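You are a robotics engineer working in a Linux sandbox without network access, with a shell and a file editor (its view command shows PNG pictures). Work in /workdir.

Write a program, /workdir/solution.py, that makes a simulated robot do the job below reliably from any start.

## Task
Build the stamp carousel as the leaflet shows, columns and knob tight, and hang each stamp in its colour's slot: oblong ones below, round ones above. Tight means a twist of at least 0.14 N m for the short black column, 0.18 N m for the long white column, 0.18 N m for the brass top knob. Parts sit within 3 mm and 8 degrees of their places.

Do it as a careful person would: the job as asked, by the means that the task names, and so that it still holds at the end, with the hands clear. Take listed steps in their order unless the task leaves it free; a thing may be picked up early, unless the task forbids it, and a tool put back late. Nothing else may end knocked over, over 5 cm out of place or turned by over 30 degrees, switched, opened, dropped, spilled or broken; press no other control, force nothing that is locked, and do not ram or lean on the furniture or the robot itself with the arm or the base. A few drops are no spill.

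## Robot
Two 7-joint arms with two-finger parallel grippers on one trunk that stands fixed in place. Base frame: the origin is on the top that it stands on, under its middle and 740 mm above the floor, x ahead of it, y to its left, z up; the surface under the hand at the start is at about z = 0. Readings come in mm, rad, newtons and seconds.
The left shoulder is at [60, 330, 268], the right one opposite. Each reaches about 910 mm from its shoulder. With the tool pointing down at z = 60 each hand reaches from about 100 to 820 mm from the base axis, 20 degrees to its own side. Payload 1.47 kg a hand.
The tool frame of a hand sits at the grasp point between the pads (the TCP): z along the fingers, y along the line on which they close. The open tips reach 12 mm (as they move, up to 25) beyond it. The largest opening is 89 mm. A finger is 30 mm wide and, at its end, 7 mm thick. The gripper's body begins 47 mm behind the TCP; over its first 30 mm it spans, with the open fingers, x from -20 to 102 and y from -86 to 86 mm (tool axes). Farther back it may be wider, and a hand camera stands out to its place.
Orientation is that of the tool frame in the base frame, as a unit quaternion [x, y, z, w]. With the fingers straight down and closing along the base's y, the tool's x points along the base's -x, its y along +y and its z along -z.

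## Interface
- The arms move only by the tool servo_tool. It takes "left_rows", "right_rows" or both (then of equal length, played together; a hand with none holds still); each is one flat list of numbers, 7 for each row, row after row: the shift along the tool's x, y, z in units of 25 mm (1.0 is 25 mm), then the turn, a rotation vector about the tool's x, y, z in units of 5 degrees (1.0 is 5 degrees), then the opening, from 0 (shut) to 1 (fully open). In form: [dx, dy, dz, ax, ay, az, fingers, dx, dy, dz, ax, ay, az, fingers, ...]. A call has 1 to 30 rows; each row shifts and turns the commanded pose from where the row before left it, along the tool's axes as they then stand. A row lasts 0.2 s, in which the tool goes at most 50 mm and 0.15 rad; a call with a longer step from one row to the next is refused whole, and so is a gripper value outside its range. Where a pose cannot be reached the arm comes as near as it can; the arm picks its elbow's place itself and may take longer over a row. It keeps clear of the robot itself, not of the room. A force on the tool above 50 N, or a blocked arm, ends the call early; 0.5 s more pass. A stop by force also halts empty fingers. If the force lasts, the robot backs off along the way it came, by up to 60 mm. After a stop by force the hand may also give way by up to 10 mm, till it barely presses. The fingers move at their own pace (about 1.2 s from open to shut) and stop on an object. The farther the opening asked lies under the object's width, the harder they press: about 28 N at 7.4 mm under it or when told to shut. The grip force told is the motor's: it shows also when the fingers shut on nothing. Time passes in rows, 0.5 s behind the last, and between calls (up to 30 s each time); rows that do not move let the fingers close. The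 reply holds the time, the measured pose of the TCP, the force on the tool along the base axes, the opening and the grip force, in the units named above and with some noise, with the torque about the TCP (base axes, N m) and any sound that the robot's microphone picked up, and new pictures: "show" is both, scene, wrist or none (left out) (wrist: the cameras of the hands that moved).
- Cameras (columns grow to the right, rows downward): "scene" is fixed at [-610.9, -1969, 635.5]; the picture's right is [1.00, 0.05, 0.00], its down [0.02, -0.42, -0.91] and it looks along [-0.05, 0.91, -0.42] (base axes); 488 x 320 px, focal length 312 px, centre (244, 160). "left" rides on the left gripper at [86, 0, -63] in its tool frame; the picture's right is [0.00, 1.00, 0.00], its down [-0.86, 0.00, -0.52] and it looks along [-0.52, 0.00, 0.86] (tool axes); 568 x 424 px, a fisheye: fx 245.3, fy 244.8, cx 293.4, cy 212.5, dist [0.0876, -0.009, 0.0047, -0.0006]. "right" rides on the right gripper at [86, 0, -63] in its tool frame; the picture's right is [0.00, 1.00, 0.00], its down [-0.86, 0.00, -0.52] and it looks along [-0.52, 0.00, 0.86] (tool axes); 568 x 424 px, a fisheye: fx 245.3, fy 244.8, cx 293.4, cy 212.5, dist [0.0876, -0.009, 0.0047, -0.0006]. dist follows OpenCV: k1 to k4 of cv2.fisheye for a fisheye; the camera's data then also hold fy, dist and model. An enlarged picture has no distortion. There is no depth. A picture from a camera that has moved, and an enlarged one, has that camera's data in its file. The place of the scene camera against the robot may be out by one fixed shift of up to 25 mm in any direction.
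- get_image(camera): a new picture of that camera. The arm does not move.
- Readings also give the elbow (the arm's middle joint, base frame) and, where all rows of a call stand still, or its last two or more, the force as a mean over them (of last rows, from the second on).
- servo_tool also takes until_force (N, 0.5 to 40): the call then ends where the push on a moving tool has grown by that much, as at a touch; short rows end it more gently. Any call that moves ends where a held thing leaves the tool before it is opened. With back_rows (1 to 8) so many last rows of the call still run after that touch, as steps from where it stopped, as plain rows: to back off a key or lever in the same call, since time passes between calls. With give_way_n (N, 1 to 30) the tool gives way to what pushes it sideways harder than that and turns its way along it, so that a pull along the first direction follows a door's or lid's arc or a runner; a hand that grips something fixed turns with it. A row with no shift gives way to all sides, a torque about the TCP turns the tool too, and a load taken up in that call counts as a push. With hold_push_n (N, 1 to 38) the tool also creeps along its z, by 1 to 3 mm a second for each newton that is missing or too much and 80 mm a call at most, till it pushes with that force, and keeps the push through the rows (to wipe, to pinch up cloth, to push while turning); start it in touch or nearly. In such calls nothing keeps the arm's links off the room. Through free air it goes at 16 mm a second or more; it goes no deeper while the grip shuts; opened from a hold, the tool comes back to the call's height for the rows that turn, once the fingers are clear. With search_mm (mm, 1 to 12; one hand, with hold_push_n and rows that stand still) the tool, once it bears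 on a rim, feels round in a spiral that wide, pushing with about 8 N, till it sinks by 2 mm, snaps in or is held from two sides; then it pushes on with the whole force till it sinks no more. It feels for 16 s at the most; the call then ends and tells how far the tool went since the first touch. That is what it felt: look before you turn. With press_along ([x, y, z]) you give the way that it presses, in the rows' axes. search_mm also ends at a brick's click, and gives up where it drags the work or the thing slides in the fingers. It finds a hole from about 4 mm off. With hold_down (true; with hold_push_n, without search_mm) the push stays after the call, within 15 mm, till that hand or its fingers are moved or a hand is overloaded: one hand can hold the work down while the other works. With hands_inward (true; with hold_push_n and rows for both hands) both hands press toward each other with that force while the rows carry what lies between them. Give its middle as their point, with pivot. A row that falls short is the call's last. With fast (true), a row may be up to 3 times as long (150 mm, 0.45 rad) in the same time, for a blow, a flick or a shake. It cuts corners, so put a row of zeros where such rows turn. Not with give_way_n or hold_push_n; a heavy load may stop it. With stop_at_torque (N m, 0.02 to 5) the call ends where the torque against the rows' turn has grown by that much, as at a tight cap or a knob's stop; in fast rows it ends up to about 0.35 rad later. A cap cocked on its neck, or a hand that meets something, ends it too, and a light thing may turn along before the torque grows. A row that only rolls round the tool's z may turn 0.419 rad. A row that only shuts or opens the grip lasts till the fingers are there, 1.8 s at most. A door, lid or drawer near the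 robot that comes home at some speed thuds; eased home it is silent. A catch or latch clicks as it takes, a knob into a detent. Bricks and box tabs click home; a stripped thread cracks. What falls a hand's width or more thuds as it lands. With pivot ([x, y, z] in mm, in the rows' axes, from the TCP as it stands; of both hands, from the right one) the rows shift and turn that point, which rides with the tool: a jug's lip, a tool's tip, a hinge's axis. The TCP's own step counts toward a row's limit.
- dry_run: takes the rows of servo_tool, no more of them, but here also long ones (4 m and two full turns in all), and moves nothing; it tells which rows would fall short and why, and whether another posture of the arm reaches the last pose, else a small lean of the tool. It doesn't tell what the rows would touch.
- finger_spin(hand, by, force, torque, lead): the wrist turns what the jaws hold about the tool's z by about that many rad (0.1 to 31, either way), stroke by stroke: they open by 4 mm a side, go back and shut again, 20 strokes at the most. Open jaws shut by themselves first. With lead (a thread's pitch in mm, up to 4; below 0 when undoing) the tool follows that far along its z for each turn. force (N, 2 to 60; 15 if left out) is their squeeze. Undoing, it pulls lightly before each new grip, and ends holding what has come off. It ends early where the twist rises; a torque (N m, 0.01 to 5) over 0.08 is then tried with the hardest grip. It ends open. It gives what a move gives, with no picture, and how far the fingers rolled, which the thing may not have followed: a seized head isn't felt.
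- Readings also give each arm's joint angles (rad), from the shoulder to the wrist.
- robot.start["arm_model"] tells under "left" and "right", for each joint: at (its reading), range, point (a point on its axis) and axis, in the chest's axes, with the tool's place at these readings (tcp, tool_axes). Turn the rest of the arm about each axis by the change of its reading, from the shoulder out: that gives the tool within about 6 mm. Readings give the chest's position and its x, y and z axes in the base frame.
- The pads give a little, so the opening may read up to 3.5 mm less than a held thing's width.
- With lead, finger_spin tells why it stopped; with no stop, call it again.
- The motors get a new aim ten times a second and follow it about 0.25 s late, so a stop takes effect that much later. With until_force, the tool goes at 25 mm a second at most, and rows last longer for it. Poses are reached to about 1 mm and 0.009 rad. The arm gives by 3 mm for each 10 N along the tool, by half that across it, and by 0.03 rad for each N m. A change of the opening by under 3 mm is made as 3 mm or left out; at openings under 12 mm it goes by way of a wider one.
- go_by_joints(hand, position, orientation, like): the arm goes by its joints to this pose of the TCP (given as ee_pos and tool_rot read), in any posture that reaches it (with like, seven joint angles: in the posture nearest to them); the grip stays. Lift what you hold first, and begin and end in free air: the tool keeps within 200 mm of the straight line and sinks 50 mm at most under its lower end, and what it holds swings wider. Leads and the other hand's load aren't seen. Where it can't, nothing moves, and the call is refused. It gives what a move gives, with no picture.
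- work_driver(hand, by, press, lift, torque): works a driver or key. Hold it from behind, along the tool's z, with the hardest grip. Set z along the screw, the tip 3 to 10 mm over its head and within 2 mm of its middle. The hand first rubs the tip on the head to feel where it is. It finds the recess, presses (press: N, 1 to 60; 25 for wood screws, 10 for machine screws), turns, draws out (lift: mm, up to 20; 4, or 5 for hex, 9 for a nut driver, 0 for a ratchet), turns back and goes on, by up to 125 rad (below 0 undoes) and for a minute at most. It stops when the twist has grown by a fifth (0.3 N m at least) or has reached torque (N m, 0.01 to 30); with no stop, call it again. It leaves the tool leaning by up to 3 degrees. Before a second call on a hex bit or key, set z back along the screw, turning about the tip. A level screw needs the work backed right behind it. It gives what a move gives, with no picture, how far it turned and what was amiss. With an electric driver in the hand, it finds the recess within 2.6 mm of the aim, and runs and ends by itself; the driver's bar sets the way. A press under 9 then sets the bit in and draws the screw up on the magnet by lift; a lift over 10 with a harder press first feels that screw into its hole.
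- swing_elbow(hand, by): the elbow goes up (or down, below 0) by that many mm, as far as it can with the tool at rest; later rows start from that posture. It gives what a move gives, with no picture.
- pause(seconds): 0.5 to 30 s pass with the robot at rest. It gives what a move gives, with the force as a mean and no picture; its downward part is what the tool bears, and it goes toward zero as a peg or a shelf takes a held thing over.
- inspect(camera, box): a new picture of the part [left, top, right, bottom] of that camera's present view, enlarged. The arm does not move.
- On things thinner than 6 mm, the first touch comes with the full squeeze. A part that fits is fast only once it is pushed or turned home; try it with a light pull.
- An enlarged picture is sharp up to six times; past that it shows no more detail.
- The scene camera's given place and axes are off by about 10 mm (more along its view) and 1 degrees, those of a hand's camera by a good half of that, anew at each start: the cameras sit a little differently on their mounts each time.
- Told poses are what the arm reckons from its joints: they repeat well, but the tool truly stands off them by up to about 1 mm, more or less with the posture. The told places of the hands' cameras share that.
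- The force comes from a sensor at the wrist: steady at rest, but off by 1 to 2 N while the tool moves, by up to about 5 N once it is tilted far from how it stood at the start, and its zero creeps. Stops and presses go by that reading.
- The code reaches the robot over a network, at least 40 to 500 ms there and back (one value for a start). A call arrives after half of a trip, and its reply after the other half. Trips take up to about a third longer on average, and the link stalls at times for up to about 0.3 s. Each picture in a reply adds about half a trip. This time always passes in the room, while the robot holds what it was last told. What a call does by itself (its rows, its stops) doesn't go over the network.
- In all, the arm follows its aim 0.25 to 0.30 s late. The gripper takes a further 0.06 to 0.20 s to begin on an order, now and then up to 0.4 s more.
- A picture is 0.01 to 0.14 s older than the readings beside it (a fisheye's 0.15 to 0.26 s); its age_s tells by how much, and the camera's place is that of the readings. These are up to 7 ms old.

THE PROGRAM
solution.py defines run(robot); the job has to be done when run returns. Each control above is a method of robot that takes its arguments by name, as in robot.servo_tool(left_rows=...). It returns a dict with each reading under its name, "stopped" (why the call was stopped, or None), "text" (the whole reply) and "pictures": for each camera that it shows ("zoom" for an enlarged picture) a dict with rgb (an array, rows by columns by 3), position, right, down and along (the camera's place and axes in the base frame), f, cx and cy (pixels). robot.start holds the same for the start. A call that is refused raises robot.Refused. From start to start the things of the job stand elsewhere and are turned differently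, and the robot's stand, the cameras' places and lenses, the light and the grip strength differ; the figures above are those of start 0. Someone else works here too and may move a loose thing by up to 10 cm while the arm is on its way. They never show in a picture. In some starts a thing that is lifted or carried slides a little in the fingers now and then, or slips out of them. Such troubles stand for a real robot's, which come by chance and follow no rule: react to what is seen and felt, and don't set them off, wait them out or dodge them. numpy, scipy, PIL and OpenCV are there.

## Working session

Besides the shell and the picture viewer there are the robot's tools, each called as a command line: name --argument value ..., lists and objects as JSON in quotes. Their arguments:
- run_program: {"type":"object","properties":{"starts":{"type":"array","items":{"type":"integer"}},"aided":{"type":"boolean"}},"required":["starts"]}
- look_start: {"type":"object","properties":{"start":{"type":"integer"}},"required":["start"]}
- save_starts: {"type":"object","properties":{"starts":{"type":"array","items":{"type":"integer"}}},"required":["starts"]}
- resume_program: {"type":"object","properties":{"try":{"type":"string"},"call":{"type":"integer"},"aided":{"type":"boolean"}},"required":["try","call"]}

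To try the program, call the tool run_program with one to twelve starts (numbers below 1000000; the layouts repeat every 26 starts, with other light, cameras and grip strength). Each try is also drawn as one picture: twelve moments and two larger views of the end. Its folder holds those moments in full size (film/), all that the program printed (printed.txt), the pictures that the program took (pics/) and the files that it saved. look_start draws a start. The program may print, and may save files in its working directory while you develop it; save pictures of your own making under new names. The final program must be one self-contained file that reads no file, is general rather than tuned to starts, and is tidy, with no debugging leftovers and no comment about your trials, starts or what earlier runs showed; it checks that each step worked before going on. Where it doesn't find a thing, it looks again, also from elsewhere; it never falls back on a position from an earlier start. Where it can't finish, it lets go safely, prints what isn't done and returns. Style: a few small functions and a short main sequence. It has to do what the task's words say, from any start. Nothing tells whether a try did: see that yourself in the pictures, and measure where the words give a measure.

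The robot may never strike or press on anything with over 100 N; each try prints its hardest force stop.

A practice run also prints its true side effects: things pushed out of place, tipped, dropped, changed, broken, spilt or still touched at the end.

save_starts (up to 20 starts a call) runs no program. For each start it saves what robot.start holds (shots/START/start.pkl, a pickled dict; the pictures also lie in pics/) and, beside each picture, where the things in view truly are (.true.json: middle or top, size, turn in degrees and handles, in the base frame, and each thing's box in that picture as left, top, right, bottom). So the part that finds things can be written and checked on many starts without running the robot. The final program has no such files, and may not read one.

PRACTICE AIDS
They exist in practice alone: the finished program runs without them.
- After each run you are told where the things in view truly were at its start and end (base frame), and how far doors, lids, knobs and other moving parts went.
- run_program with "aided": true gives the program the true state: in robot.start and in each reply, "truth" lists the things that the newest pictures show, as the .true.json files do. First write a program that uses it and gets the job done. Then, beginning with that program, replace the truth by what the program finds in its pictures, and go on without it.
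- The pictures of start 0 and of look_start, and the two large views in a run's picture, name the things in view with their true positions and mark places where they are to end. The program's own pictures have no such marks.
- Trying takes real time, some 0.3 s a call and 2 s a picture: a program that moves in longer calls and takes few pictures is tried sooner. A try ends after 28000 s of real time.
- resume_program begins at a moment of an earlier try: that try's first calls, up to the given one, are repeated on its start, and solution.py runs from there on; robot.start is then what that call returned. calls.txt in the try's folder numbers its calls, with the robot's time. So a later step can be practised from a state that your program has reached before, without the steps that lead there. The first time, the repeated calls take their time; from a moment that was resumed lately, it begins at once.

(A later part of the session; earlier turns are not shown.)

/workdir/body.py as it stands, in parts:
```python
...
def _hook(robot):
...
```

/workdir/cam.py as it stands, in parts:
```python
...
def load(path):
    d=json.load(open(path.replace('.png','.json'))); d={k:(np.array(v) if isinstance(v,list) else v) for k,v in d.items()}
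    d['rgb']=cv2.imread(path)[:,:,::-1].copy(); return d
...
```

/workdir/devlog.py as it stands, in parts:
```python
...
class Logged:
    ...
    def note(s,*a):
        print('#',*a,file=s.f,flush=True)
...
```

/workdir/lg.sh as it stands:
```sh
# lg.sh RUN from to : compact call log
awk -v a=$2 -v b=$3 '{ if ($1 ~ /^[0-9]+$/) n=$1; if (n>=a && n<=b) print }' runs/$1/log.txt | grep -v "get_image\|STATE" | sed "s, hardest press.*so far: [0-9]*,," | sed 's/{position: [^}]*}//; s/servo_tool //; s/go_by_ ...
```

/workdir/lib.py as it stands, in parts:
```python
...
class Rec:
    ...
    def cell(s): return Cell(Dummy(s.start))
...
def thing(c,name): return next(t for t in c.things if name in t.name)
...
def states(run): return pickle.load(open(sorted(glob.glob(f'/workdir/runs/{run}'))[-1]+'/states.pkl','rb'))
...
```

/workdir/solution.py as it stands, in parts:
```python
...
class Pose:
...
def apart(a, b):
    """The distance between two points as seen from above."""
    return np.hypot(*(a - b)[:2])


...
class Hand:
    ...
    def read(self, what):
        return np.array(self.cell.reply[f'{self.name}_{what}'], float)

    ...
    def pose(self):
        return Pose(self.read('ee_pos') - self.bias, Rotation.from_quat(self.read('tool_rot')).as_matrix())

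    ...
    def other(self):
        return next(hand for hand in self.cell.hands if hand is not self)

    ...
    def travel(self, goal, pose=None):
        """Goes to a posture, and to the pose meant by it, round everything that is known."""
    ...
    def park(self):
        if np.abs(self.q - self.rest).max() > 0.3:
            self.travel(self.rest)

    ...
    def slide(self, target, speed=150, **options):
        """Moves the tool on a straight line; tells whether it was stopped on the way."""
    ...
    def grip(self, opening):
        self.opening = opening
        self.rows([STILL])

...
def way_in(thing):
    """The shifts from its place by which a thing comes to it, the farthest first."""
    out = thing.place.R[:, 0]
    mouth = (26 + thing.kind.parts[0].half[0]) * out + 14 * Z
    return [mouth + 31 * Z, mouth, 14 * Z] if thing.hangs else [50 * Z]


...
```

```bash
cd /workdir; cat devlog.py body.py; cat t69.py | head -30
```

```text
# ======== development only
import time as _time, pickle as _pickle, sys as _sys, json as _json, traceback as _tb
np.set_printoptions(precision=1, suppress=True, linewidth=200)
class Logged:
    def __init__(s, robot, n0=0):
        s.r=robot; s.start=robot.start; s.Refused=robot.Refused; s.n=n0; s.f=open('log.txt','w'); s.t0=_time.time(); s.npic=0
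        s.rec=[('start',{},{a:b for a,b in robot.start.items() if a!='pictures'})]
    def note(s,*a):
        print('#',*a,file=s.f,flush=True)
    def __getattr__(s,name):
        def f(**k):
            hands=[h for h in('left','right') if h+'_rows' in k or k.get('hand')==h or k.get('camera')==h]
            arg={a:b for a,b in k.items() if a not in('left_rows','right_rows','hand','orientation','camera','like')}
            if 'position' in arg: arg['position']=[round(v,1) for v in arg['position']]
            for h in hands:
                if h+'_rows' in k:
                    r=np.array(k[h+'_rows']).reshape(-1,7); arg['n']=len(r); arg['d']=(r[:,:3].sum(0)*25).round(1).tolist(); arg['o']=round(float(r[-1,6])*88.8)
                    if np.abs(r[:,3:6].sum(0)).max()>.1: arg['w']=(r[:,3:6].sum(0)*5).round(0).tolist()
            try: r=getattr(s.r,name)(**k)
            except s.Refused as e:
                print('REFUSED',name,hands,arg,np.round(k.get('like',[]),2).tolist(),e,file=s.f,flush=True); s.rec.append((name,k,str(e))); raise
            s.n+=1
            s.rec.append((name,k,{a:b for a,b in r.items() if a!='pictures'}|{'pictures':{c:{a:b for a,b in p.items() if a!='rgb'} for c,p in (r.get('pictures') or {}).items()}}))
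            extra=[l.replace('the commanded pose now lies on the row\'s line, as far along as the tool got','').replace('the force on the tool changed by as much as was asked','TOUCH') for l in r['text'].split('\n') if not l.startswith(('left_','right_','t:','chest','head','taken')) and 'joints allow' not in l]
            line=f"{s.n} {r.get('t','')} {name} {''.join(h[0].upper() for h in hands)} {arg if arg else ''}"
            if r.get('pictures'): s.npic+=1; line+=f' pic{s.npic}'
            elif 'left_ee_pos' in r and name!='pause':
                for h in hands or ('left','right'):
                    line+=f" p{r[h+'_ee_pos']} F{r[h+'_contact_force']} T{r[h+'_ft_torque']} w{r[h+'_grip_width']}"
                    if name=='go_by_joints': line+=' dq%.2f'%np.abs(np.array(k['like'])-r[h+'_joint angles']).max()
                    if name in('go_by_joints','finger_spin'): line+=f" j{np.round(r[h+'_joint angles'],2).tolist()}"
            if name!='pause': print(line.replace("'",'').replace(', ',','),*extra,file=s.f,flush=True)
            return r
        return f
    def close(s):
        _pickle.dump(s.rec,open('rec.pkl','wb')); s.note('real time %.0f'%(_time.time()-s.t0))
import builtins as _b
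_states={}
def _P(p): return None if p is None else (p.p.tolist(),p.R.tolist())
def _U(p): return None if p is None else Pose(p[0],np.array(p[1]))
def dump(c):
    return dict(middle=c.middle.tolist(),leaflet=None if c.leaflet is None else c.leaflet.tolist(),shaken=c.shaken,wound=float(c.wound),
      things=[(_P(t.pose),_P(t.last_seen),bool(t.seated),bool(t.tight),float(t.label)) for t in c.things],
      hands=[(h.bias.tolist(),h.mount.tolist(),h.table_colour.tolist(),_P(h.aim),float(h.opening),h.load and c.things.index(h.load),_P(h.hold),h.rest.tolist()) for h in c.hands])
def undump(c,s):
    c.middle=np.array(s['middle']); c.leaflet=np.array(s.get('leaflet') or c.middle+[219,-20,0]); c.shaken=s["shaken"]; c.wound=s.get("wound",0)
    for t,(a,b,d,e,f) in zip(c.things,s['things']): t.pose,t.last_seen,t.seated,t.tight,t.label=_U(a),_U(b),d,e,f
    for h,(a,b,tc,d,e,f,g,i) in zip(c.hands,s['hands']):
        h.bias,h.mount,h.table_colour,h.aim,h.opening,h.load,h.hold,h.rest=np.array(a),np.array(b),np.float32(tc),_U(d),e,f and c.things[f],_U(g),np.array(i)
def _hook(robot):
    G=globals(); note=robot.note; quiet=[0]
    def step(name,text):
        f=G[name]
        def g(*a):
            note('==',name,text(*a)); return f(*a)
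        G[name]=g
    step('take',lambda c,p:f'{p.thing.name} {p.hand.name} at {p.thing.pose.p} open {p.opening} hold axis {p.hold.axis.round(2).tolist()} d {np.degrees(p.hold.inverse().yaw):.0f}')
    for n in('hand_over','set_down','seat'): step(n,lambda c,h,*a:f'{h.load.name} {h.name}')
    step('locate',lambda c,t:t.name); step('find_label',lambda c,t:t.name); step('check_seat',lambda c,h,t:t.name)
    step('push_home',lambda c,h,*a:f'{a[-1].name} {h.name}')
    for n in('find_carousel','check_all','leave','back_off'): step(n,lambda c:'')
    for n in('candidates','base_in'):
        def hush(*a,f=G[n]):
            quiet[0]+=1
            try: return f(*a)
            finally: quiet[0]-=1
        G[n]=hush
    f0=fit
    def fit_(views,thing,pose,screens,freedom,axes=np.eye(3),*a,**k):
        p,q=f0(views,thing,pose,screens,freedom,axes,*a,**k)
        if not quiet[0]:
            m=thing.kind.main.middle
            note(f'fit {_sys._getframe(1).f_code.co_name} {thing.name} q{q:.2f} d{(p@m-pose@m)@axes} w{np.degrees(rotvec(p.R@pose.R.T)@axes)} at{p.p}')
            _states[robot.n,len(_states)]=('fit',_sys._getframe(1).f_code.co_name,thing.name,_P(pose),_P(p),q,robot.npic,dump(views[0].hand.cell))
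        return p,q
    G['fit']=fit_
    h0=check_hold
    def check_hold_(cell,view,hand):
        a=hand.hold; d=dump(cell); quiet[0]+=1
        try: h0(cell,view,hand)
        finally: quiet[0]-=1
        b=hand.hold; t=hand.load; m=t.kind.main.middle; q=f0([view],t,hand.pose@b,cell.screens(t),IN_HAND,hand.pose.R,(1.5,))[1]
        note(f'fit check_hold {t.name} q{q:.2f} d{b@m-a@m} w{np.degrees(rotvec(b.R@a.R.T))} at{(hand.pose@b).p}')
        _states[robot.n,len(_states)]=('fit','check_hold',t.name,_P(hand.pose@a),_P(hand.pose@b),q,robot.npic,d)
    G['check_hold']=check_hold_
    s0=search
    def search_(cell,views,lowest):
        lost=cell.lost(); finds=s0(cell,views,lowest); len(lost)>5 and note('leaflet',cell.leaflet is not None and cell.leaflet-cell.middle)
        for t in lost: note('search',t.name,'LOST' if not t.pose else f'{t.pose.p} ax{t.pose.axis} yaw {np.degrees(t.pose.yaw):.0f} lab {t.label:.1f}',' '.join('%.2f%s'%(r,'*' if t.pose and apart(p.p,t.pose.p)<1e-6 else '') for r,th,p in sorted(finds,key=lambda f:-f[0]) if th is t))
        return finds
    G['search']=search_
    a0=advance
    def advance_(cell,thing):
        _states[robot.n]=dump(cell); note('STATE',robot.n); t0=_time.process_time()
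        if thing.name==STOP: raise SystemExit
        a0(cell,thing)
    G['advance']=advance_
    def print_(*a,**k):
        if k: return _b.print(*a,**k)
        _b.print(f'[{robot.n}]',*a); note('!!',*a); quiet.append(str(a))
        if sum('nowhere' in x for x in quiet[1:])>2: raise SystemExit
    G['print']=print_
_run=run
def run(robot):
    if STATE: robot.start=dict(START,**robot.start)
    robot=Logged(robot); _hook(robot)
    if STATE: globals()['survey']=lambda cell:undump(cell,STATE)
    try: _run(robot)
    except SystemExit: pass
    except Exception as e: robot.note(_tb.format_exc()); _b.print('CRASH',repr(e)[:200])
    finally: robot.close(); _pickle.dump(_states,open('states.pkl','wb'))
# hung stamps: fit against truth
from lib import *
import sys
def truths(r):
    n=0; out={}
    for name,args,rep in r.rec[1:]:
        if isinstance(rep,str): continue
        n+=1; t=rep.get('truth'); t=t['things'] if isinstance(t,dict) else t or []
        if rep['pictures']: out[n]={q['name'].replace('slotted ',''):q for q in t}
    return out
if __name__=='__main__':
  rows=[]
  for d in sorted(glob.glob('runs/04[0-2]*')):
    run=d[5:]; T=truths(Rec(run))
    for n,caller,t,a,b,q,vf,c in fits(run):
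        if caller in('find_on_carousel','<listcomp>','check_target') and t.hangs and b.p[2]>30 and T:
            m=max(k for k in T if k<=n); tr=T[m].get(t.name); D=next((T[k][t.support.name] for k in sorted(T,key=lambda k:abs(k-m)) if t.support.name in T[k]),None)
            tr=tr or next((T[k][t.name] for k in sorted(T) if k>m and t.name in T[k]),None)
            if not D or not tr or tr['tilt']>45: continue
            v=vf(); shown=v.shows(b@t.kind.parts[0].probes,c.screens(t)).mean()
            tp=upright([*D['centre'][:2],0],np.radians(D['yaw']))@t.seat; off=tp.inverse()@np.array(tr['centre'],float)
            ty=np.degrees(wrap(np.radians(tr['yaw']-90)-tp.yaw)); e=t.place.inverse()@b
            rows.append((t.keyed,shown,ty,np.degrees(e.yaw),off[0],off[1],e.p[0],e.p[1],q,tr['tilt']))
            if t.keyed and (abs(ty)>3.5 or abs(np.degrees(e.yaw))>3.5) or off[0]>2: print(run,n,caller[:7],t.name[:9],'shown %.2f true %.0f fit %.1f | true %.1f %.1f fit %.1f %.1f q%.2f tilt %.0f'%rows[-1][1:])
  R=np.array(rows,float); np.save('v/hung.npy',R)
  for k in(1,0):
    A=R[R[:,0]==k]; print(k,len(A),'true off',A[:,4:6].mean(0),A[:,4:6].std(0),'fit',A[:,6:8].mean(0),A[:,6:8].std(0),'diff sd',(A[:,4:6]-A[:,6:8]).std(0))
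  A=R[R[:,0]==1]
  for lo,hi in((0,.2),(.2,.5),(.5,.8),(.8,1.1)):
    B=A[(A[:,1]>=lo)&(A[:,1]<hi)]; len(B) and print(lo,len(B),'true yaw',B[:,2].mean().round(1),B[:,2].std().round(1),'err',(B[:,3]-B[:,2]).mean().round(1),(B[:,3]-B[:,2]).std().round(1))
```

```bash
cd /workdir; cat > bx.py <<'E'
import sys,glob,pickle,json
# usage: bx.py [stop=NAME] [run=RUN call=N] [multi=RUN:N,RUN:N] [exp=FILE] [final=1]
o=dict(a.split('=') for a in sys.argv[1:])
src=''.join(open(f).read() for f in sorted(glob.glob('src/*.py')))
if 'final' in o: open('solution.py','w').write(src); sys.exit()
if 'run' in o: o['multi']=o['run']+':'+o['call']
S={}
for item in o['multi'].split(',') if 'multi' in o else ():
    run,n=item.split(':'); d=sorted(glob.glob('runs/'+run))[-1]; state=pickle.load(open(d+'/states.pkl','rb'))[int(n)]
    rec=[r[2] for r in pickle.load(open(d+'/rec.pkl','rb')) if not isinstance(r[2],str)]
    start=json.loads(json.dumps({k:rec[0][k] for k in('arm_model','chest position')},default=lambda a:a.tolist()))
    r=next(r for r in rec[int(n)::-1] if 'left_ee_pos' in r); S[(r['t'],*map(float,r['left_ee_pos']),*map(float,r['right_ee_pos']))]=state,start
open('solution.py','w').write(src+open('devlog.py').read()+f'STOP={o.get("stop")!r}\nSTATES={S!r}\nOPT={o!r}\n'+open('body.py').read()+(open(o['exp']).read() if 'exp' in o else ''))
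E
python3 - <<'E'
s=open('body.py').read()
s=s.replace("""    if STATE: robot.start=dict(START,**robot.start)
""","""    r=robot.start; STATE=None
    if STATES:
        STATE,START=STATES[min(STATES,key=lambda k:np.abs(np.r_[r.get('t',0),r['left_ee_pos'],r['right_ee_pos']]-k).sum())]
        robot.start=dict(START,**robot.start)
    globals()['ROBOT']=robot=Logged(robot)
""").replace("robot=Logged(robot); _hook(robot)","_hook(robot)")
open('body.py','w').write(s)
E
cat > st.sh <<'E'
# st.sh RUN : state number before the first take of each thing
awk '/# STATE/{n=$3} /# == take/{k=$4" "$5; if(!(k in s)){s[k]=1; printf "%s:%s  ", k, n}} END{print ""}' runs/$1/log.txt
E
for r in 047_start87 047_start90 047_start93; do sh st.sh $r; done
cat > drop.py <<'E'

# ======== experiment: let things go on the way to their seats
_seat=seat; _dropped={}; _rng=np.random.default_rng(int(_time.time()))
def seat(cell,hand,posture,above):
    t=hand.load
    if _dropped.get(t.name,0)>=int(OPT.get('times',1)) or not any(w in t.name for w in OPT['drop'].split(',')): return _seat(cell,hand,posture,above)
    _dropped[t.name]=_dropped.get(t.name,0)+1
    hand.other.park(); hand.travel(posture,above); way=way_in(t); tool=above-way[0]; u=_rng.random()
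    if t.hangs: shift=way[0] if u<.4 else way[1]+(way[0]-way[1])*_rng.random() if u<.6 else way[1]*[1-.5*(u-.6)/.4,1-.5*(u-.6)/.4,1]
    else: shift=way[0]*(1 if u<.6 else .6)+_rng.normal(0,1.5 if u>.3 else 15,3)*[1,1,0]
    hand.slide(tool+shift); ROBOT.note('DROP',t.name,shift)
    hand.grip(hand.width+6); hand.grip(0)
_search2=search
def _truth(name):
    for n,a,r in ROBOT.rec[::-1]:
        t=isinstance(r,dict) and r.get('truth'); t=t['things'] if isinstance(t,dict) else t or []
        for q in t:
            if q['name'].replace('slotted ','')==name: return q
_locate=locate
def locate(cell,thing):
    try: _locate(cell,thing)
    except Trouble:
        if not thing.hangs: raise
        thing.pose=Pose([2000,0,0]); thing.seated=True
    finally:
        q=_truth(thing.name)
        if q: _b.print('TRUTH',thing.name,'r=%.0f z=%.0f tilt %.0f'%(apart(np.array(q['centre'],float),cell.base.pose.p),q['centre'][2],q['tilt']),'found' if thing.pose and thing.pose.p[0]<1000 else 'NOT')
def check_all(cell): pass
E
python3 bx.py exp=drop.py drop=round,knob,column times=2; python3 -c "import ast;ast.parse(open('solution.py').read())"
```

```text
short black:57  green round:115  large disc:132  long white:177  red oblong:232  orange oblong:256  yellow oblong:281  green oblong:317  teal oblong:341  blue oblong:366  purple oblong:391  black oblong:416  small disc:439  brass knob:464  red round:509  white round:533  yellow round:581  blue round:610  black round:635  
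short black:66  blue oblong:118  large disc:138  long white:162  red oblong:220  orange oblong:245  yellow oblong:268  green oblong:293  teal oblong:321  purple oblong:372  black oblong:395  small disc:420  brass knob:446  red round:494  white round:519  green round:542  yellow round:566  blue round:592  black round:617  
short black:67  yellow round:120  large disc:141  long white:166  red oblong:225  orange oblong:250  yellow oblong:273  green oblong:296  teal oblong:321  blue oblong:347  purple oblong:374  black oblong:410  small disc:438  brass knob:464  red round:507  white round:532  green round:556  blue round:604  black round:631  
```

```bash
cd /workdir; python3 bx.py exp=drop.py drop=round,knob,column times=2 multi=047_start87:509,047_start90:494,047_start93:464,047_start87:464,047_start90:162,047_start93:166
```

```text
(no output)
```

resume_program --try "047_start87" --call 509 --aided true

```text
start 87: the program ran to its end; ended at 2474 s after 847 calls; force stops 0; side effects: none; picture: runs/048_start87/film.png
truly, at the start (base frame, mm): large slotted disc middle [245.0, 420.0, 8.0], turned 171.0 degrees; red oblong stamp middle [428.0, -188.0, 33.0], turned 158.0 degrees; orange oblong stamp middle [261.0, -17.0, 33.0], turned 31.0 degrees; yellow oblong stamp middle [477.0, -19.0, 33.0], turned -142.0 degrees; green oblong stamp middle [347.0, -148.0, 33.0], turned -97.0 degrees; teal oblong stamp middle [421.0, 254.0, 33.0], turned 168.0 degrees; blue oblong stamp middle [448.0, 195.0, 33.0], turned 87.0 degrees; purple oblong stamp middle [257.0, -148.0, 33.0], turned 85.0 degrees; black oblong stamp middle [180.0, -43.0, 33.0], turned 24.0 degrees; small slotted disc middle [514.0, 449.0, 8.0], turned -140.0 degrees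; red round stamp middle [271.0, -221.0, 33.0], turned -20.0 degrees; white round stamp middle [487.0, -222.0, 33.0], turned -121.0 degrees; green round stamp middle [319.0, 2.0, 33.0], turned 18.0 degrees; yellow round stamp middle [201.0, -337.0, 33.0], turned 146.0 degrees; blue round stamp middle [326.0, -78.0, 33.0], turned -116.0 degrees; black round stamp middle [64.0, -129.0, 33.0], turned 92.0 degrees
truly, at the end (base frame, mm): large slotted disc middle [319.0, 112.0, 94.0], turned -89.0 degrees; red oblong stamp middle [321.0, 37.0, 79.0], turned -1.0 degrees; orange oblong stamp middle [373.0, 60.0, 79.0], turned 68.0 degrees; yellow oblong stamp middle [393.0, 115.0, 79.0], turned 88.0 degrees; green oblong stamp middle [369.0, 166.0, 79.0], turned 135.0 degrees; teal oblong stamp middle [318.0, 186.0, 79.0], turned -177.0 degrees; blue oblong stamp middle [266.0, 164.0, 79.0], turned -134.0 degrees; purple oblong stamp middle [245.0, 111.0, 79.0], turned -90.0 degrees; black oblong stamp middle [268.0, 58.0, 79.0], turned -44.0 degrees; small slotted disc middle [318.0, 112.0, 184.0], turned -90.0 degrees; red round stamp middle [319.0, 63.0, 169.0], turned -116.0 degrees; white round stamp middle [209.0, 58.0, 12.0], turned -69.0 degrees; green round stamp middle [446.0, 237.0, 12.0], turned 118.0 degrees; yellow round stamp middle [319.0, 161.0, 169.0], turned 32.0 degrees; blue round stamp middle [276.0, 138.0, 169.0], turned -114.0 degrees; black round stamp middle [248.0, 71.0, 123.0], turned -34.0 degrees
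truly, parts that move: first tall cupboard door turns from 0 (shut) to 90 (open) degrees: 0 at the start, 0 to 0 on the way, 0 at the end
[15] Trying again: the red round stamp slipped out of the fingers.
TRUTH red round stamp r=154 z=12 tilt 93 found
[37] Trying again: the blue round stamp is not where it was.
TRUTH blue round stamp r=231 z=12 tilt 93 found
[77] Trying again: the red round stamp slipped out of the fingers.
TRUTH red round stamp r=176 z=12 tilt 93 found
[162] Trying again: the white round stamp slipped out of the fingers.
TRUTH white round stamp r=143 z=12 tilt 93 found
[203] Trying again: the white round stamp slipped out of the fingers.
TRUTH white round stamp r=103 z=12 tilt 93 NOT
[275] Trying again: the green round stamp slipped out of the fingers.
TRUTH green round stamp r=256 z=33 tilt 0 found
[303] Trying again: the green round stamp slipped out of the fingers.
TRUTH green round stamp r=88 z=123 tilt 0 NOT
[380] Trying again: the yellow round stamp slipped out of the fingers.
TRUTH yellow round stamp r=163 z=12 tilt 93 found
[425] Trying again: the yellow round stamp slipped out of the fingers.
TRUTH yellow round stamp r=255 z=12 tilt 93 found
[465] Trying again: the yellow round stamp slipped out of the fingers.
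TRUTH yellow round stamp r=112 z=33 tilt 0 found
[531] Trying again: the blue round stamp slipped out of the fingers.
TRUTH blue round stamp r=214 z=12 tilt 93 found
[572] Trying again: the blue round stamp slipped out of the fingers.
TRUTH blue round stamp r=204 z=12 tilt 93 found
[637] Trying again: the black round stamp slipped out of the fingers.
TRUTH black round stamp r=84 z=123 tilt 0 found
[738] Trying again: the fingers touched something on their way to the black round stamp.
[747] Trying again: the fingers touched something on their way to the black round stamp.
[782] Trying again: the black round stamp slipped out of the fingers.
TRUTH black round stamp r=81 z=123 tilt 0 NOT
[845] The carousel is built and all stamps hang in their slots.
```

resume_program --try "047_start93" --call 464 --aided true

```text
start 93: the program ran to its end; ended at 3026 s after 1089 calls; force stops 0; side effects: none; picture: runs/049_start93/film.png
truly, at the start (base frame, mm): large slotted disc middle [245.0, 390.0, 8.0], turned -176.0 degrees; red oblong stamp middle [342.0, -259.0, 33.0], turned -71.0 degrees; orange oblong stamp middle [498.0, -76.0, 33.0], turned 135.0 degrees; yellow oblong stamp middle [307.0, -329.0, 33.0], turned -42.0 degrees; green oblong stamp middle [199.0, -120.0, 33.0], turned 82.0 degrees; teal oblong stamp middle [321.0, 206.0, 33.0], turned 113.0 degrees; blue oblong stamp middle [416.0, -141.0, 33.0], turned -128.0 degrees; purple oblong stamp middle [81.0, -178.0, 33.0], turned 38.0 degrees; black oblong stamp middle [494.0, -205.0, 33.0], turned -16.0 degrees; small slotted disc middle [465.0, 372.0, 8.0], turned -136.0 degrees; red round stamp middle [452.0, -457.0, 33.0], turned -135.0 degrees; white round stamp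 middle [194.0, -304.0, 33.0], turned -92.0 degrees; green round stamp middle [424.0, -219.0, 33.0], turned 92.0 degrees; yellow round stamp middle [335.0, -117.0, 33.0], turned 135.0 degrees; blue round stamp middle [360.0, 148.0, 33.0], turned 43.0 degrees; black round stamp middle [163.0, -411.0, 33.0], turned -155.0 degrees
truly, at the end (base frame, mm): large slotted disc middle [318.0, 12.0, 94.0], turned -90.0 degrees; red oblong stamp middle [319.0, -63.0, 79.0], turned -6.0 degrees; orange oblong stamp middle [370.0, -41.0, 79.0], turned 47.0 degrees; yellow oblong stamp middle [392.0, 11.0, 79.0], turned 89.0 degrees; green oblong stamp middle [371.0, 63.0, 79.0], turned 135.0 degrees; teal oblong stamp middle [319.0, 86.0, 79.0], turned -180.0 degrees; blue oblong stamp middle [266.0, 64.0, 79.0], turned -133.0 degrees; purple oblong stamp middle [244.0, 12.0, 79.0], turned -93.0 degrees; black oblong stamp middle [267.0, -41.0, 79.0], turned -44.0 degrees; small slotted disc middle [318.0, 12.0, 184.0], turned -90.0 degrees; red round stamp middle [318.0, -37.0, 169.0], turned 178.0 degrees; white round stamp middle [361.0, -13.0, 169.0], turned 66.0 degrees; green round stamp middle [361.0, 36.0, 169.0], turned -21.0 degrees; yellow round stamp middle [319.0, 62.0, 169.0], turned -136.0 degrees; blue round stamp middle [275.0, 37.0, 169.0], turned 102.0 degrees; black round stamp middle [241.0, -29.0, 123.0], turned -46.0 degrees
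[16] Trying again: the brass knob slipped out of the fingers.
[78] Trying again: the red round stamp slipped out of the fingers.
TRUTH red round stamp r=157 z=12 tilt 93 found
[144] Trying again: the red round stamp slipped out of the fingers.
TRUTH red round stamp r=127 z=12 tilt 93 found
[229] Trying again: the white round stamp slipped out of the fingers.
TRUTH white round stamp r=154 z=12 tilt 93 found
[288] Trying again: the white round stamp slipped out of the fingers.
TRUTH white round stamp r=213 z=12 tilt 93 found
[382] Trying again: the fingers touched something on their way to the white round stamp.
[395] Trying again: the fingers touched something on their way to the white round stamp.
[414] Trying again: the white round stamp is not where it was.
TRUTH white round stamp r=310 z=12 tilt 93 found
[444] Trying again: the fingers touched something on their way to the white round stamp.
[453] Trying again: the fingers touched something on their way to the white round stamp.
[467] Trying again: the white round stamp is not where it was.
TRUTH white round stamp r=241 z=12 tilt 93 found
[533] Trying again: the green round stamp slipped out of the fingers.
TRUTH green round stamp r=155 z=12 tilt 93 found
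[576] Trying again: the green round stamp slipped out of the fingers.
TRUTH green round stamp r=262 z=12 tilt 93 found
[664] Trying again: the yellow round stamp slipped out of the fingers.
TRUTH yellow round stamp r=133 z=12 tilt 93 found
[705] Trying again: the yellow round stamp slipped out of the fingers.
TRUTH yellow round stamp r=170 z=12 tilt 93 found
[726] Trying again: the blue round stamp is not where it was.
[823] Trying again: the blue round stamp slipped out of the fingers.
TRUTH blue round stamp r=136 z=12 tilt 93 found
[869] Trying again: the blue round stamp slipped out of the fingers.
TRUTH blue round stamp r=163 z=12 tilt 93 found
[961] Trying again: the black round stamp slipped out of the fingers.
TRUTH black round stamp r=160 z=12 tilt 93 found
[1021] Trying again: the black round stamp slipped out of the fingers.
TRUTH black round stamp r=86 z=123 tilt 0 NOT
[1089] The carousel is built and all stamps hang in their slots.
```

```bash
cd /workdir; ls runs | tail -4; grep -n "DROP\|# search\|# !!\|# == take\|# == set_down\|# == hand_over" runs/049_start93/log.txt | cut -c1-150 | sed -n 1,70p
```

```text
047_start93
047_start94
048_start87
049_start93
2:# == take brass knob left at [421.9 171.1   0. ] open 50 hold axis [0.0, 0.0, -1.0] d -24
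19:# DROP brass knob [-0.5 -0.4 30. ]
22:# !! Trying again: the brass knob slipped out of the fingers.
38:# == take brass knob left at [316.6  11.7 199. ] open 50 hold axis [0.0, 0.0, -1.0] d -24
73:# == take red round stamp right at [ 450.8 -457.3    0. ] open 40 hold axis [0.0, 0.0, -1.0] d -18
90:# DROP red round stamp [ -0.4 -39.5  41.9]
93:# !! Trying again: the red round stamp slipped out of the fingers.
107:# search red round stamp [ 319.2 -112.4   13.5] ax[ 0. -1. -0.] yaw -88 lab 0.0 0.77* 0.19 0.15 0.15 0.11 0.11 0.10
109:# == take red round stamp right at [ 319.2 -112.4   13.5] open 39 hold axis [0.98, 0.0, -0.21] d -180
122:# == set_down red round stamp right
133:# == take red round stamp left at [304.  257.   13.5] open 45 hold axis [-1.0, 0.0, 0.05] d -180
149:# == hand_over red round stamp left
168:# DROP red round stamp [ -0.4 -39.5  27.5]
171:# !! Trying again: the red round stamp slipped out of the fingers.
185:# search red round stamp [ 303.9 -115.4   13.5] ax[-1.   0.3 -0. ] yaw 164 lab 0.0 0.74* 0.07
187:# == take yellow round stamp right at [ 291.4 -188.     0. ] open 40 hold axis [0.0, 0.0, -1.0] d 38
199:# == set_down yellow round stamp right
209:# == take red round stamp right at [ 303.9 -115.4   13.5] open 35 hold axis [-1.0, 0.02, 0.05] d -180
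222:# == hand_over red round stamp right
253:# == take white round stamp right at [ 192.6 -304.2    0. ] open 34 hold axis [0.45, 0.0, -0.89] d -107
271:# DROP white round stamp [ 24.2 -14.3  14. ]
274:# !! Trying again: the white round stamp slipped out of the fingers.
289:# search white round stamp [451.7 -53.1  13.5] ax[ 0.4  0.9 -0. ] yaw 65 lab 0.0 0.68* 0.17 0.14 0.14 0.13 0.13 0.10 0.10 0.09 0.00 0.00 0.00 0.00
291:# == take white round stamp right at [451.7 -53.1  13.5] open 39 hold axis [-0.98, -0.01, -0.21] d 14
303:# == set_down white round stamp right
313:# == take white round stamp right at [ 322.  -227.2   13.5] open 45 hold axis [-1.0, 0.0, 0.05] d 180
326:# == hand_over white round stamp right
343:# DROP white round stamp [ 34.  -20.1  45. ]
346:# !! Trying again: the white round stamp slipped out of the fingers.
364:# search white round stamp LOST 0.42 0.42 0.42 0.41 0.41 0.40 0.40 0.37 0.24 0.24 0.24 0.23 0.23 0.22 0.22 0.22 0.22 0.22 0.21 0.21 0.21 0.21 0.16
379:# search white round stamp LOST 0.42 0.42 0.42 0.42 0.42 0.42 0.41 0.26 0.25 0.25 0.23 0.23 0.22 0.22 0.22 0.22 0.22 0.22 0.21 0.21 0.21 0.21 0.20
391:# search white round stamp LOST 0.44 0.44 0.44 0.43 0.43 0.43 0.43 0.43 0.37 0.27 0.22 0.09 0.08 0.04 0.02 0.00 0.00
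407:# search white round stamp [491.7  70.5  13.5] ax[ 0.6  0.8 -0. ] yaw 52 lab 0.0 0.50* 0.49 0.49 0.49 0.49 0.49 0.48 0.47 0.39 0.24 0.18 0.11 0.10
409:# == take white round stamp left at [491.7  70.5  13.5] open 39 hold axis [-1.0, 0.0, 0.05] d 180
423:# == hand_over white round stamp left
432:# !! Trying again: the fingers touched something on their way to the white round stamp.
437:# == hand_over white round stamp left
449:# !! Trying again: the fingers touched something on their way to the white round stamp.
454:# == set_down white round stamp left
466:# == take white round stamp right at [ 305.  -258.5   13.5] open 45 hold axis [-1.0, 0.0, 0.05] d 180
474:# search white round stamp LOST 0.36 0.36 0.35 0.35 0.35 0.35 0.35 0.23 0.23 0.23 0.23 0.22 0.22 0.22 0.22 0.22 0.22 0.22 0.22 0.22 0.22 0.22 0.22
475:# !! Trying again: the white round stamp is not where it was.
488:# search white round stamp [ 297.6 -268.3   13.5] ax[-0.5 -0.9 -0. ] yaw -120 lab 0.0 0.62* 0.62 0.62 0.62 0.62 0.62 0.61 0.47 0.27 0.13 0.13 0.11
490:# == take white round stamp right at [ 297.6 -268.3   13.5] open 45 hold axis [-1.0, -0.0, 0.05] d 180
502:# == hand_over white round stamp right
510:# !! Trying again: the fingers touched something on their way to the white round stamp.
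515:# == hand_over white round stamp right
523:# !! Trying again: the fingers touched something on their way to the white round stamp.
528:# == set_down white round stamp right
538:# == take white round stamp right at [ 321.2 -250.9   13.5] open 45 hold axis [-1.0, -0.0, 0.05] d -180
543:# search white round stamp LOST 0.35 0.35 0.35 0.35 0.35 0.34 0.34 0.16 0.15 0.15 0.14 0.12 0.07 0.00
544:# !! Trying again: the white round stamp is not where it was.
557:# search white round stamp [ 308.2 -237.7   13.5] ax[-0.9  0.4 -0. ] yaw 159 lab 0.0 0.58* 0.57 0.57 0.57 0.57 0.56 0.56 0.43 0.29 0.11 0.11 0.07 
559:# == take white round stamp right at [ 308.2 -237.7   13.5] open 45 hold axis [-1.0, -0.0, 0.05] d 180
571:# == hand_over white round stamp right
602:# == take green round stamp right at [ 422.7 -218.4    0. ] open 40 hold axis [0.0, 0.0, -1.0] d 17
621:# DROP green round stamp [25.2 14.2 14. ]
624:# !! Trying again: the green round stamp slipped out of the fingers.
642:# search green round stamp [467.4  38.1  13.5] ax[ 0.1 -1.  -0. ] yaw -85 lab 0.0 0.69* 0.06
644:# == take green round stamp left at [467.4  38.1  13.5] open 39 hold axis [-1.0, 0.01, 0.05] d 180
656:# == hand_over green round stamp left
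673:# DROP green round stamp [23.8 13.4 14. ]
676:# !! Trying again: the green round stamp slipped out of the fingers.
694:# search green round stamp [ 515.3 -190.4   13.5] ax[-1.  0. -0.] yaw 177 lab 0.0 0.70* 0.08
696:# == take green round stamp right at [ 515.3 -190.4   13.5] open 45 hold axis [1.0, -0.0, 0.05] d 0
711:# == set_down green round stamp right
720:# == take green round stamp right at [ 286.  -249.2   13.5] open 45 hold axis [-1.0, 0.0, 0.05] d -180
732:# == hand_over green round stamp right
764:# == take yellow round stamp left at [316.4 212.    0. ] open 40 hold axis [-0.0, -0.0, -1.0] d -51
780:# DROP yellow round stamp [ 0.3 24.5 14. ]
```

```bash
cd /workdir; W=200 sh lg.sh 049_start93 362 420 | grep -v "^[0-9]* [0-9.]* go"; cat t21.py; cat t28.py
```

```text
# search white round stamp [491.7  70.5  13.5] ax[ 0.6  0.8 -0. ] yaw 52 lab 0.0 0.50* 0.49 0.49 0.49 0.49 0.49 0.48 0.47 0.39 0.24 0.18 0.11 0.10 0.05 0.02 0.01 0.01 0.00 0.00 0.00
# == take white round stamp left at [491.7  70.5  13.5] open 39 hold axis [-1.0, 0.0, 0.05] d 180
365 1789.6 L {n:1,o:39} p[271.2,474.9,356.1] F[1.2,-0.7,-1.2] w38.9
# fit check_target white round stamp q0.68 d[ 0.1 -0.9  0. ] w[-0.  -0.  -0.2] at[491.6  69.7  13.5]
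369 1795.3 L {n:1,d:[0.7,-0.5,-0.0],o:39} p[497.8,77.0,109.3] F[1.2,-0.6,-0.8] w38.9
370 1799.4 L {uf:3,n:3,d:[-0.0,-0.0,83.5],o:39} p[497.7,77.6,26.3] F[1.1,-0.7,-1.0] w38.9
# fit check_target white round stamp q0.60 d[-0.5 -0.7  0. ] w[0. 0. 0.] at[491.2  68.9  13.5]
373 1802.5 L {n:1,o:0} p[497.7,77.5,26.5] F[1.2,-0.6,-0.9] w26.4
374 1804.0 L {n:4,d:[0.0,-0.0,-85.0],o:0} p[497.3,77.9,111.0] F[0.8,-0.8,-1.7] w26.4
# == hand_over white round stamp left
# fit check_hold white round stamp q0.52 d[ 2.7 -0.2 16.1] w[-0.  21.1  0. ] at[409.2 199.1 156.3]
378 1811.1 R {n:1,o:42} p[201.2,-543.7,355.5] F[-1.1,-0.4,1.2] w41.9
382 1821.6 R {uf:4,n:3,d:[-0.0,0.0,75.0],o:42} p[410.7,122.1,186.4] F[0.1,-0.4,2.7] w41.9 TOUCH3
# !! Trying again:the fingers touched something on their way to the white round stamp.
# == back_off 
383 1823.6 R {n:2,d:[-0.0,0.0,-40.0],o:42} p[410.7,86.1,200.0] F[0.1,-0.2,2.5] w41.9
384 1824.8 L {n:2,d:[-0.0,0.0,-40.0],o:0} p[410.1,230.0,197.8] F[1.2,-1.0,-1.2] w26.4
# == hand_over white round stamp left
# fit check_hold white round stamp q0.54 d[ 2.7 -0.1  3.9] w[-0.   6.8  0. ] at[409.4 200.4 217. ]
391 1834.5 R {n:1,o:42} p[200.8,-544.1,356.2] F[-1.1,-0.5,1.2] w41.9
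395 1844.4 R {uf:4,n:3,d:[0.0,0.0,75.0],o:42} p[411.4,121.2,236.7] F[0.0,-0.4,2.5] w41.9 TOUCH3
# !! Trying again:the fingers touched something on their way to the white round stamp.
# == back_off 
396 1846.4 R {n:2,d:[-0.0,-0.0,-40.0],o:42} p[411.7,83.4,246.7] F[-0.1,-0.2,2.4] w41.9
397 1847.8 L {n:2,d:[-0.0,0.0,-40.0],o:0} p[409.6,230.2,257.9] F[1.7,-1.2,-1.2] w26.4
# == set_down white round stamp left
# fit check_hold white round stamp q0.60 d[ 0. -0.  0.] w[-0. -0.  0.] at[ 304.9 -258.4   98.6]
404 1862.0 L {uf:3,n:3,d:[29.6,-0.1,55.6],o:0} p[303.6,-261.7,47.6] F[1.2,-1.2,-1.2] w26.4
405 1865.4 L {uf:3,n:15,d:[13.1,-0.1,24.7],o:0} p[304.2,-262.0,28.7] F[1.5,-1.2,-0.4] w26.4 TOUCH13
406 1866.7 L {n:1,o:40} p[304.1,-261.9,28.6] F[1.3,-0.9,-1.0] w39.9
407 1868.3 L {n:3,d:[-0.0,-0.0,-85.0],o:40} p[319.9,-225.2,103.7] F[1.3,-1.0,-1.2] w39.9
# == take white round stamp right at [ 305.  -258.5   13.5] open 45 hold axis [-1.0, 0.0, 0.05] d 180
410 1875.0 R {n:1,o:45} p[200.8,-543.6,356.2] F[-0.9,-0.7,0.9] w44.9
# fit check_target white round stamp q0.25 d[0.  0.7 0. ] w[-0.  -0.   1.3] at[ 303.9 -257.4   13.5]
# search white round stamp LOST 0.36 0.36 0.35 0.35 0.35 0.35 0.35 0.23 0.23 0.23 0.23 0.22 0.22 0.22 0.22 0.22 0.22 0.22 0.22 0.22 0.22 0.22 0.22 0.22 0.22 0.17 0.12 0.07 0.00 0.00
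# !! Trying again:the white round stamp is not where it was.
# == back_off 
415 1882.5 R {n:2,d:[0.0,0.0,-40.0],o:45} p[302.2,-266.6,149.8] F[-0.9,-0.5,1.2] w44.9
# == locate white round stamp
# t21.py RUN call[:caller] ... : overlay of the fits made right after these calls;  env H (half size), C (columns)
from lib import *
import sys
ims=[]; H=int(os.environ.get('H',70)); C=int(os.environ.get('C',4)); S=max(1,round(1500/C/2/H))
want=[a.split(':') for a in sys.argv[2:]]
for n,caller,t,a,b,q,view,c in fits(sys.argv[1]):
    if any(w[0] in(str(n),'') and all(x in caller+t.name for x in w[1:]) for w in want):
        v=view()
        im=crop(v,[(t,b)] if not os.environ.get('N') else [],b@[0,0,t.kind.height/2],H,S).copy(); cv2.putText(im,f'{n} {caller[-8:]} {q:.2f}',(5,20),0,.6,(0,255,0),2); ims.append(im)
while len(ims)%C: ims.append(ims[0]*0)
cv2.imwrite('v/a.png',np.vstack([np.hstack(ims[k:k+C]) for k in range(0,len(ims),C)]))
# t28.py RUN : true disc yaws over the calls (aided runs)
from lib import *
import sys
r=Rec(sys.argv[1]); n=0; last={}
for name,args,rep in r.rec[1:]:
    if isinstance(rep,str): continue
    n+=1; t=rep.get('truth'); t=t['things'] if isinstance(t,dict) else t or []
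    for q in t:
        if ('disc' in q['name'] or len(sys.argv)>2) and q['centre'][2]>40:
            v=(q['centre'],q['yaw'],q['tilt'])
            if last.get(q['name'])!=v: print(n,q['name'][:12],*v); last[q['name']]=v
```

```bash
cd /workdir; H=110 C=3 python3 t21.py 049_start93 372 377 390 403 414 :hold:white; python3 -c "
import cv2;im=cv2.imread('v/a.png');print(im.shape)"
```

```text
(1760, 1320, 3)
```

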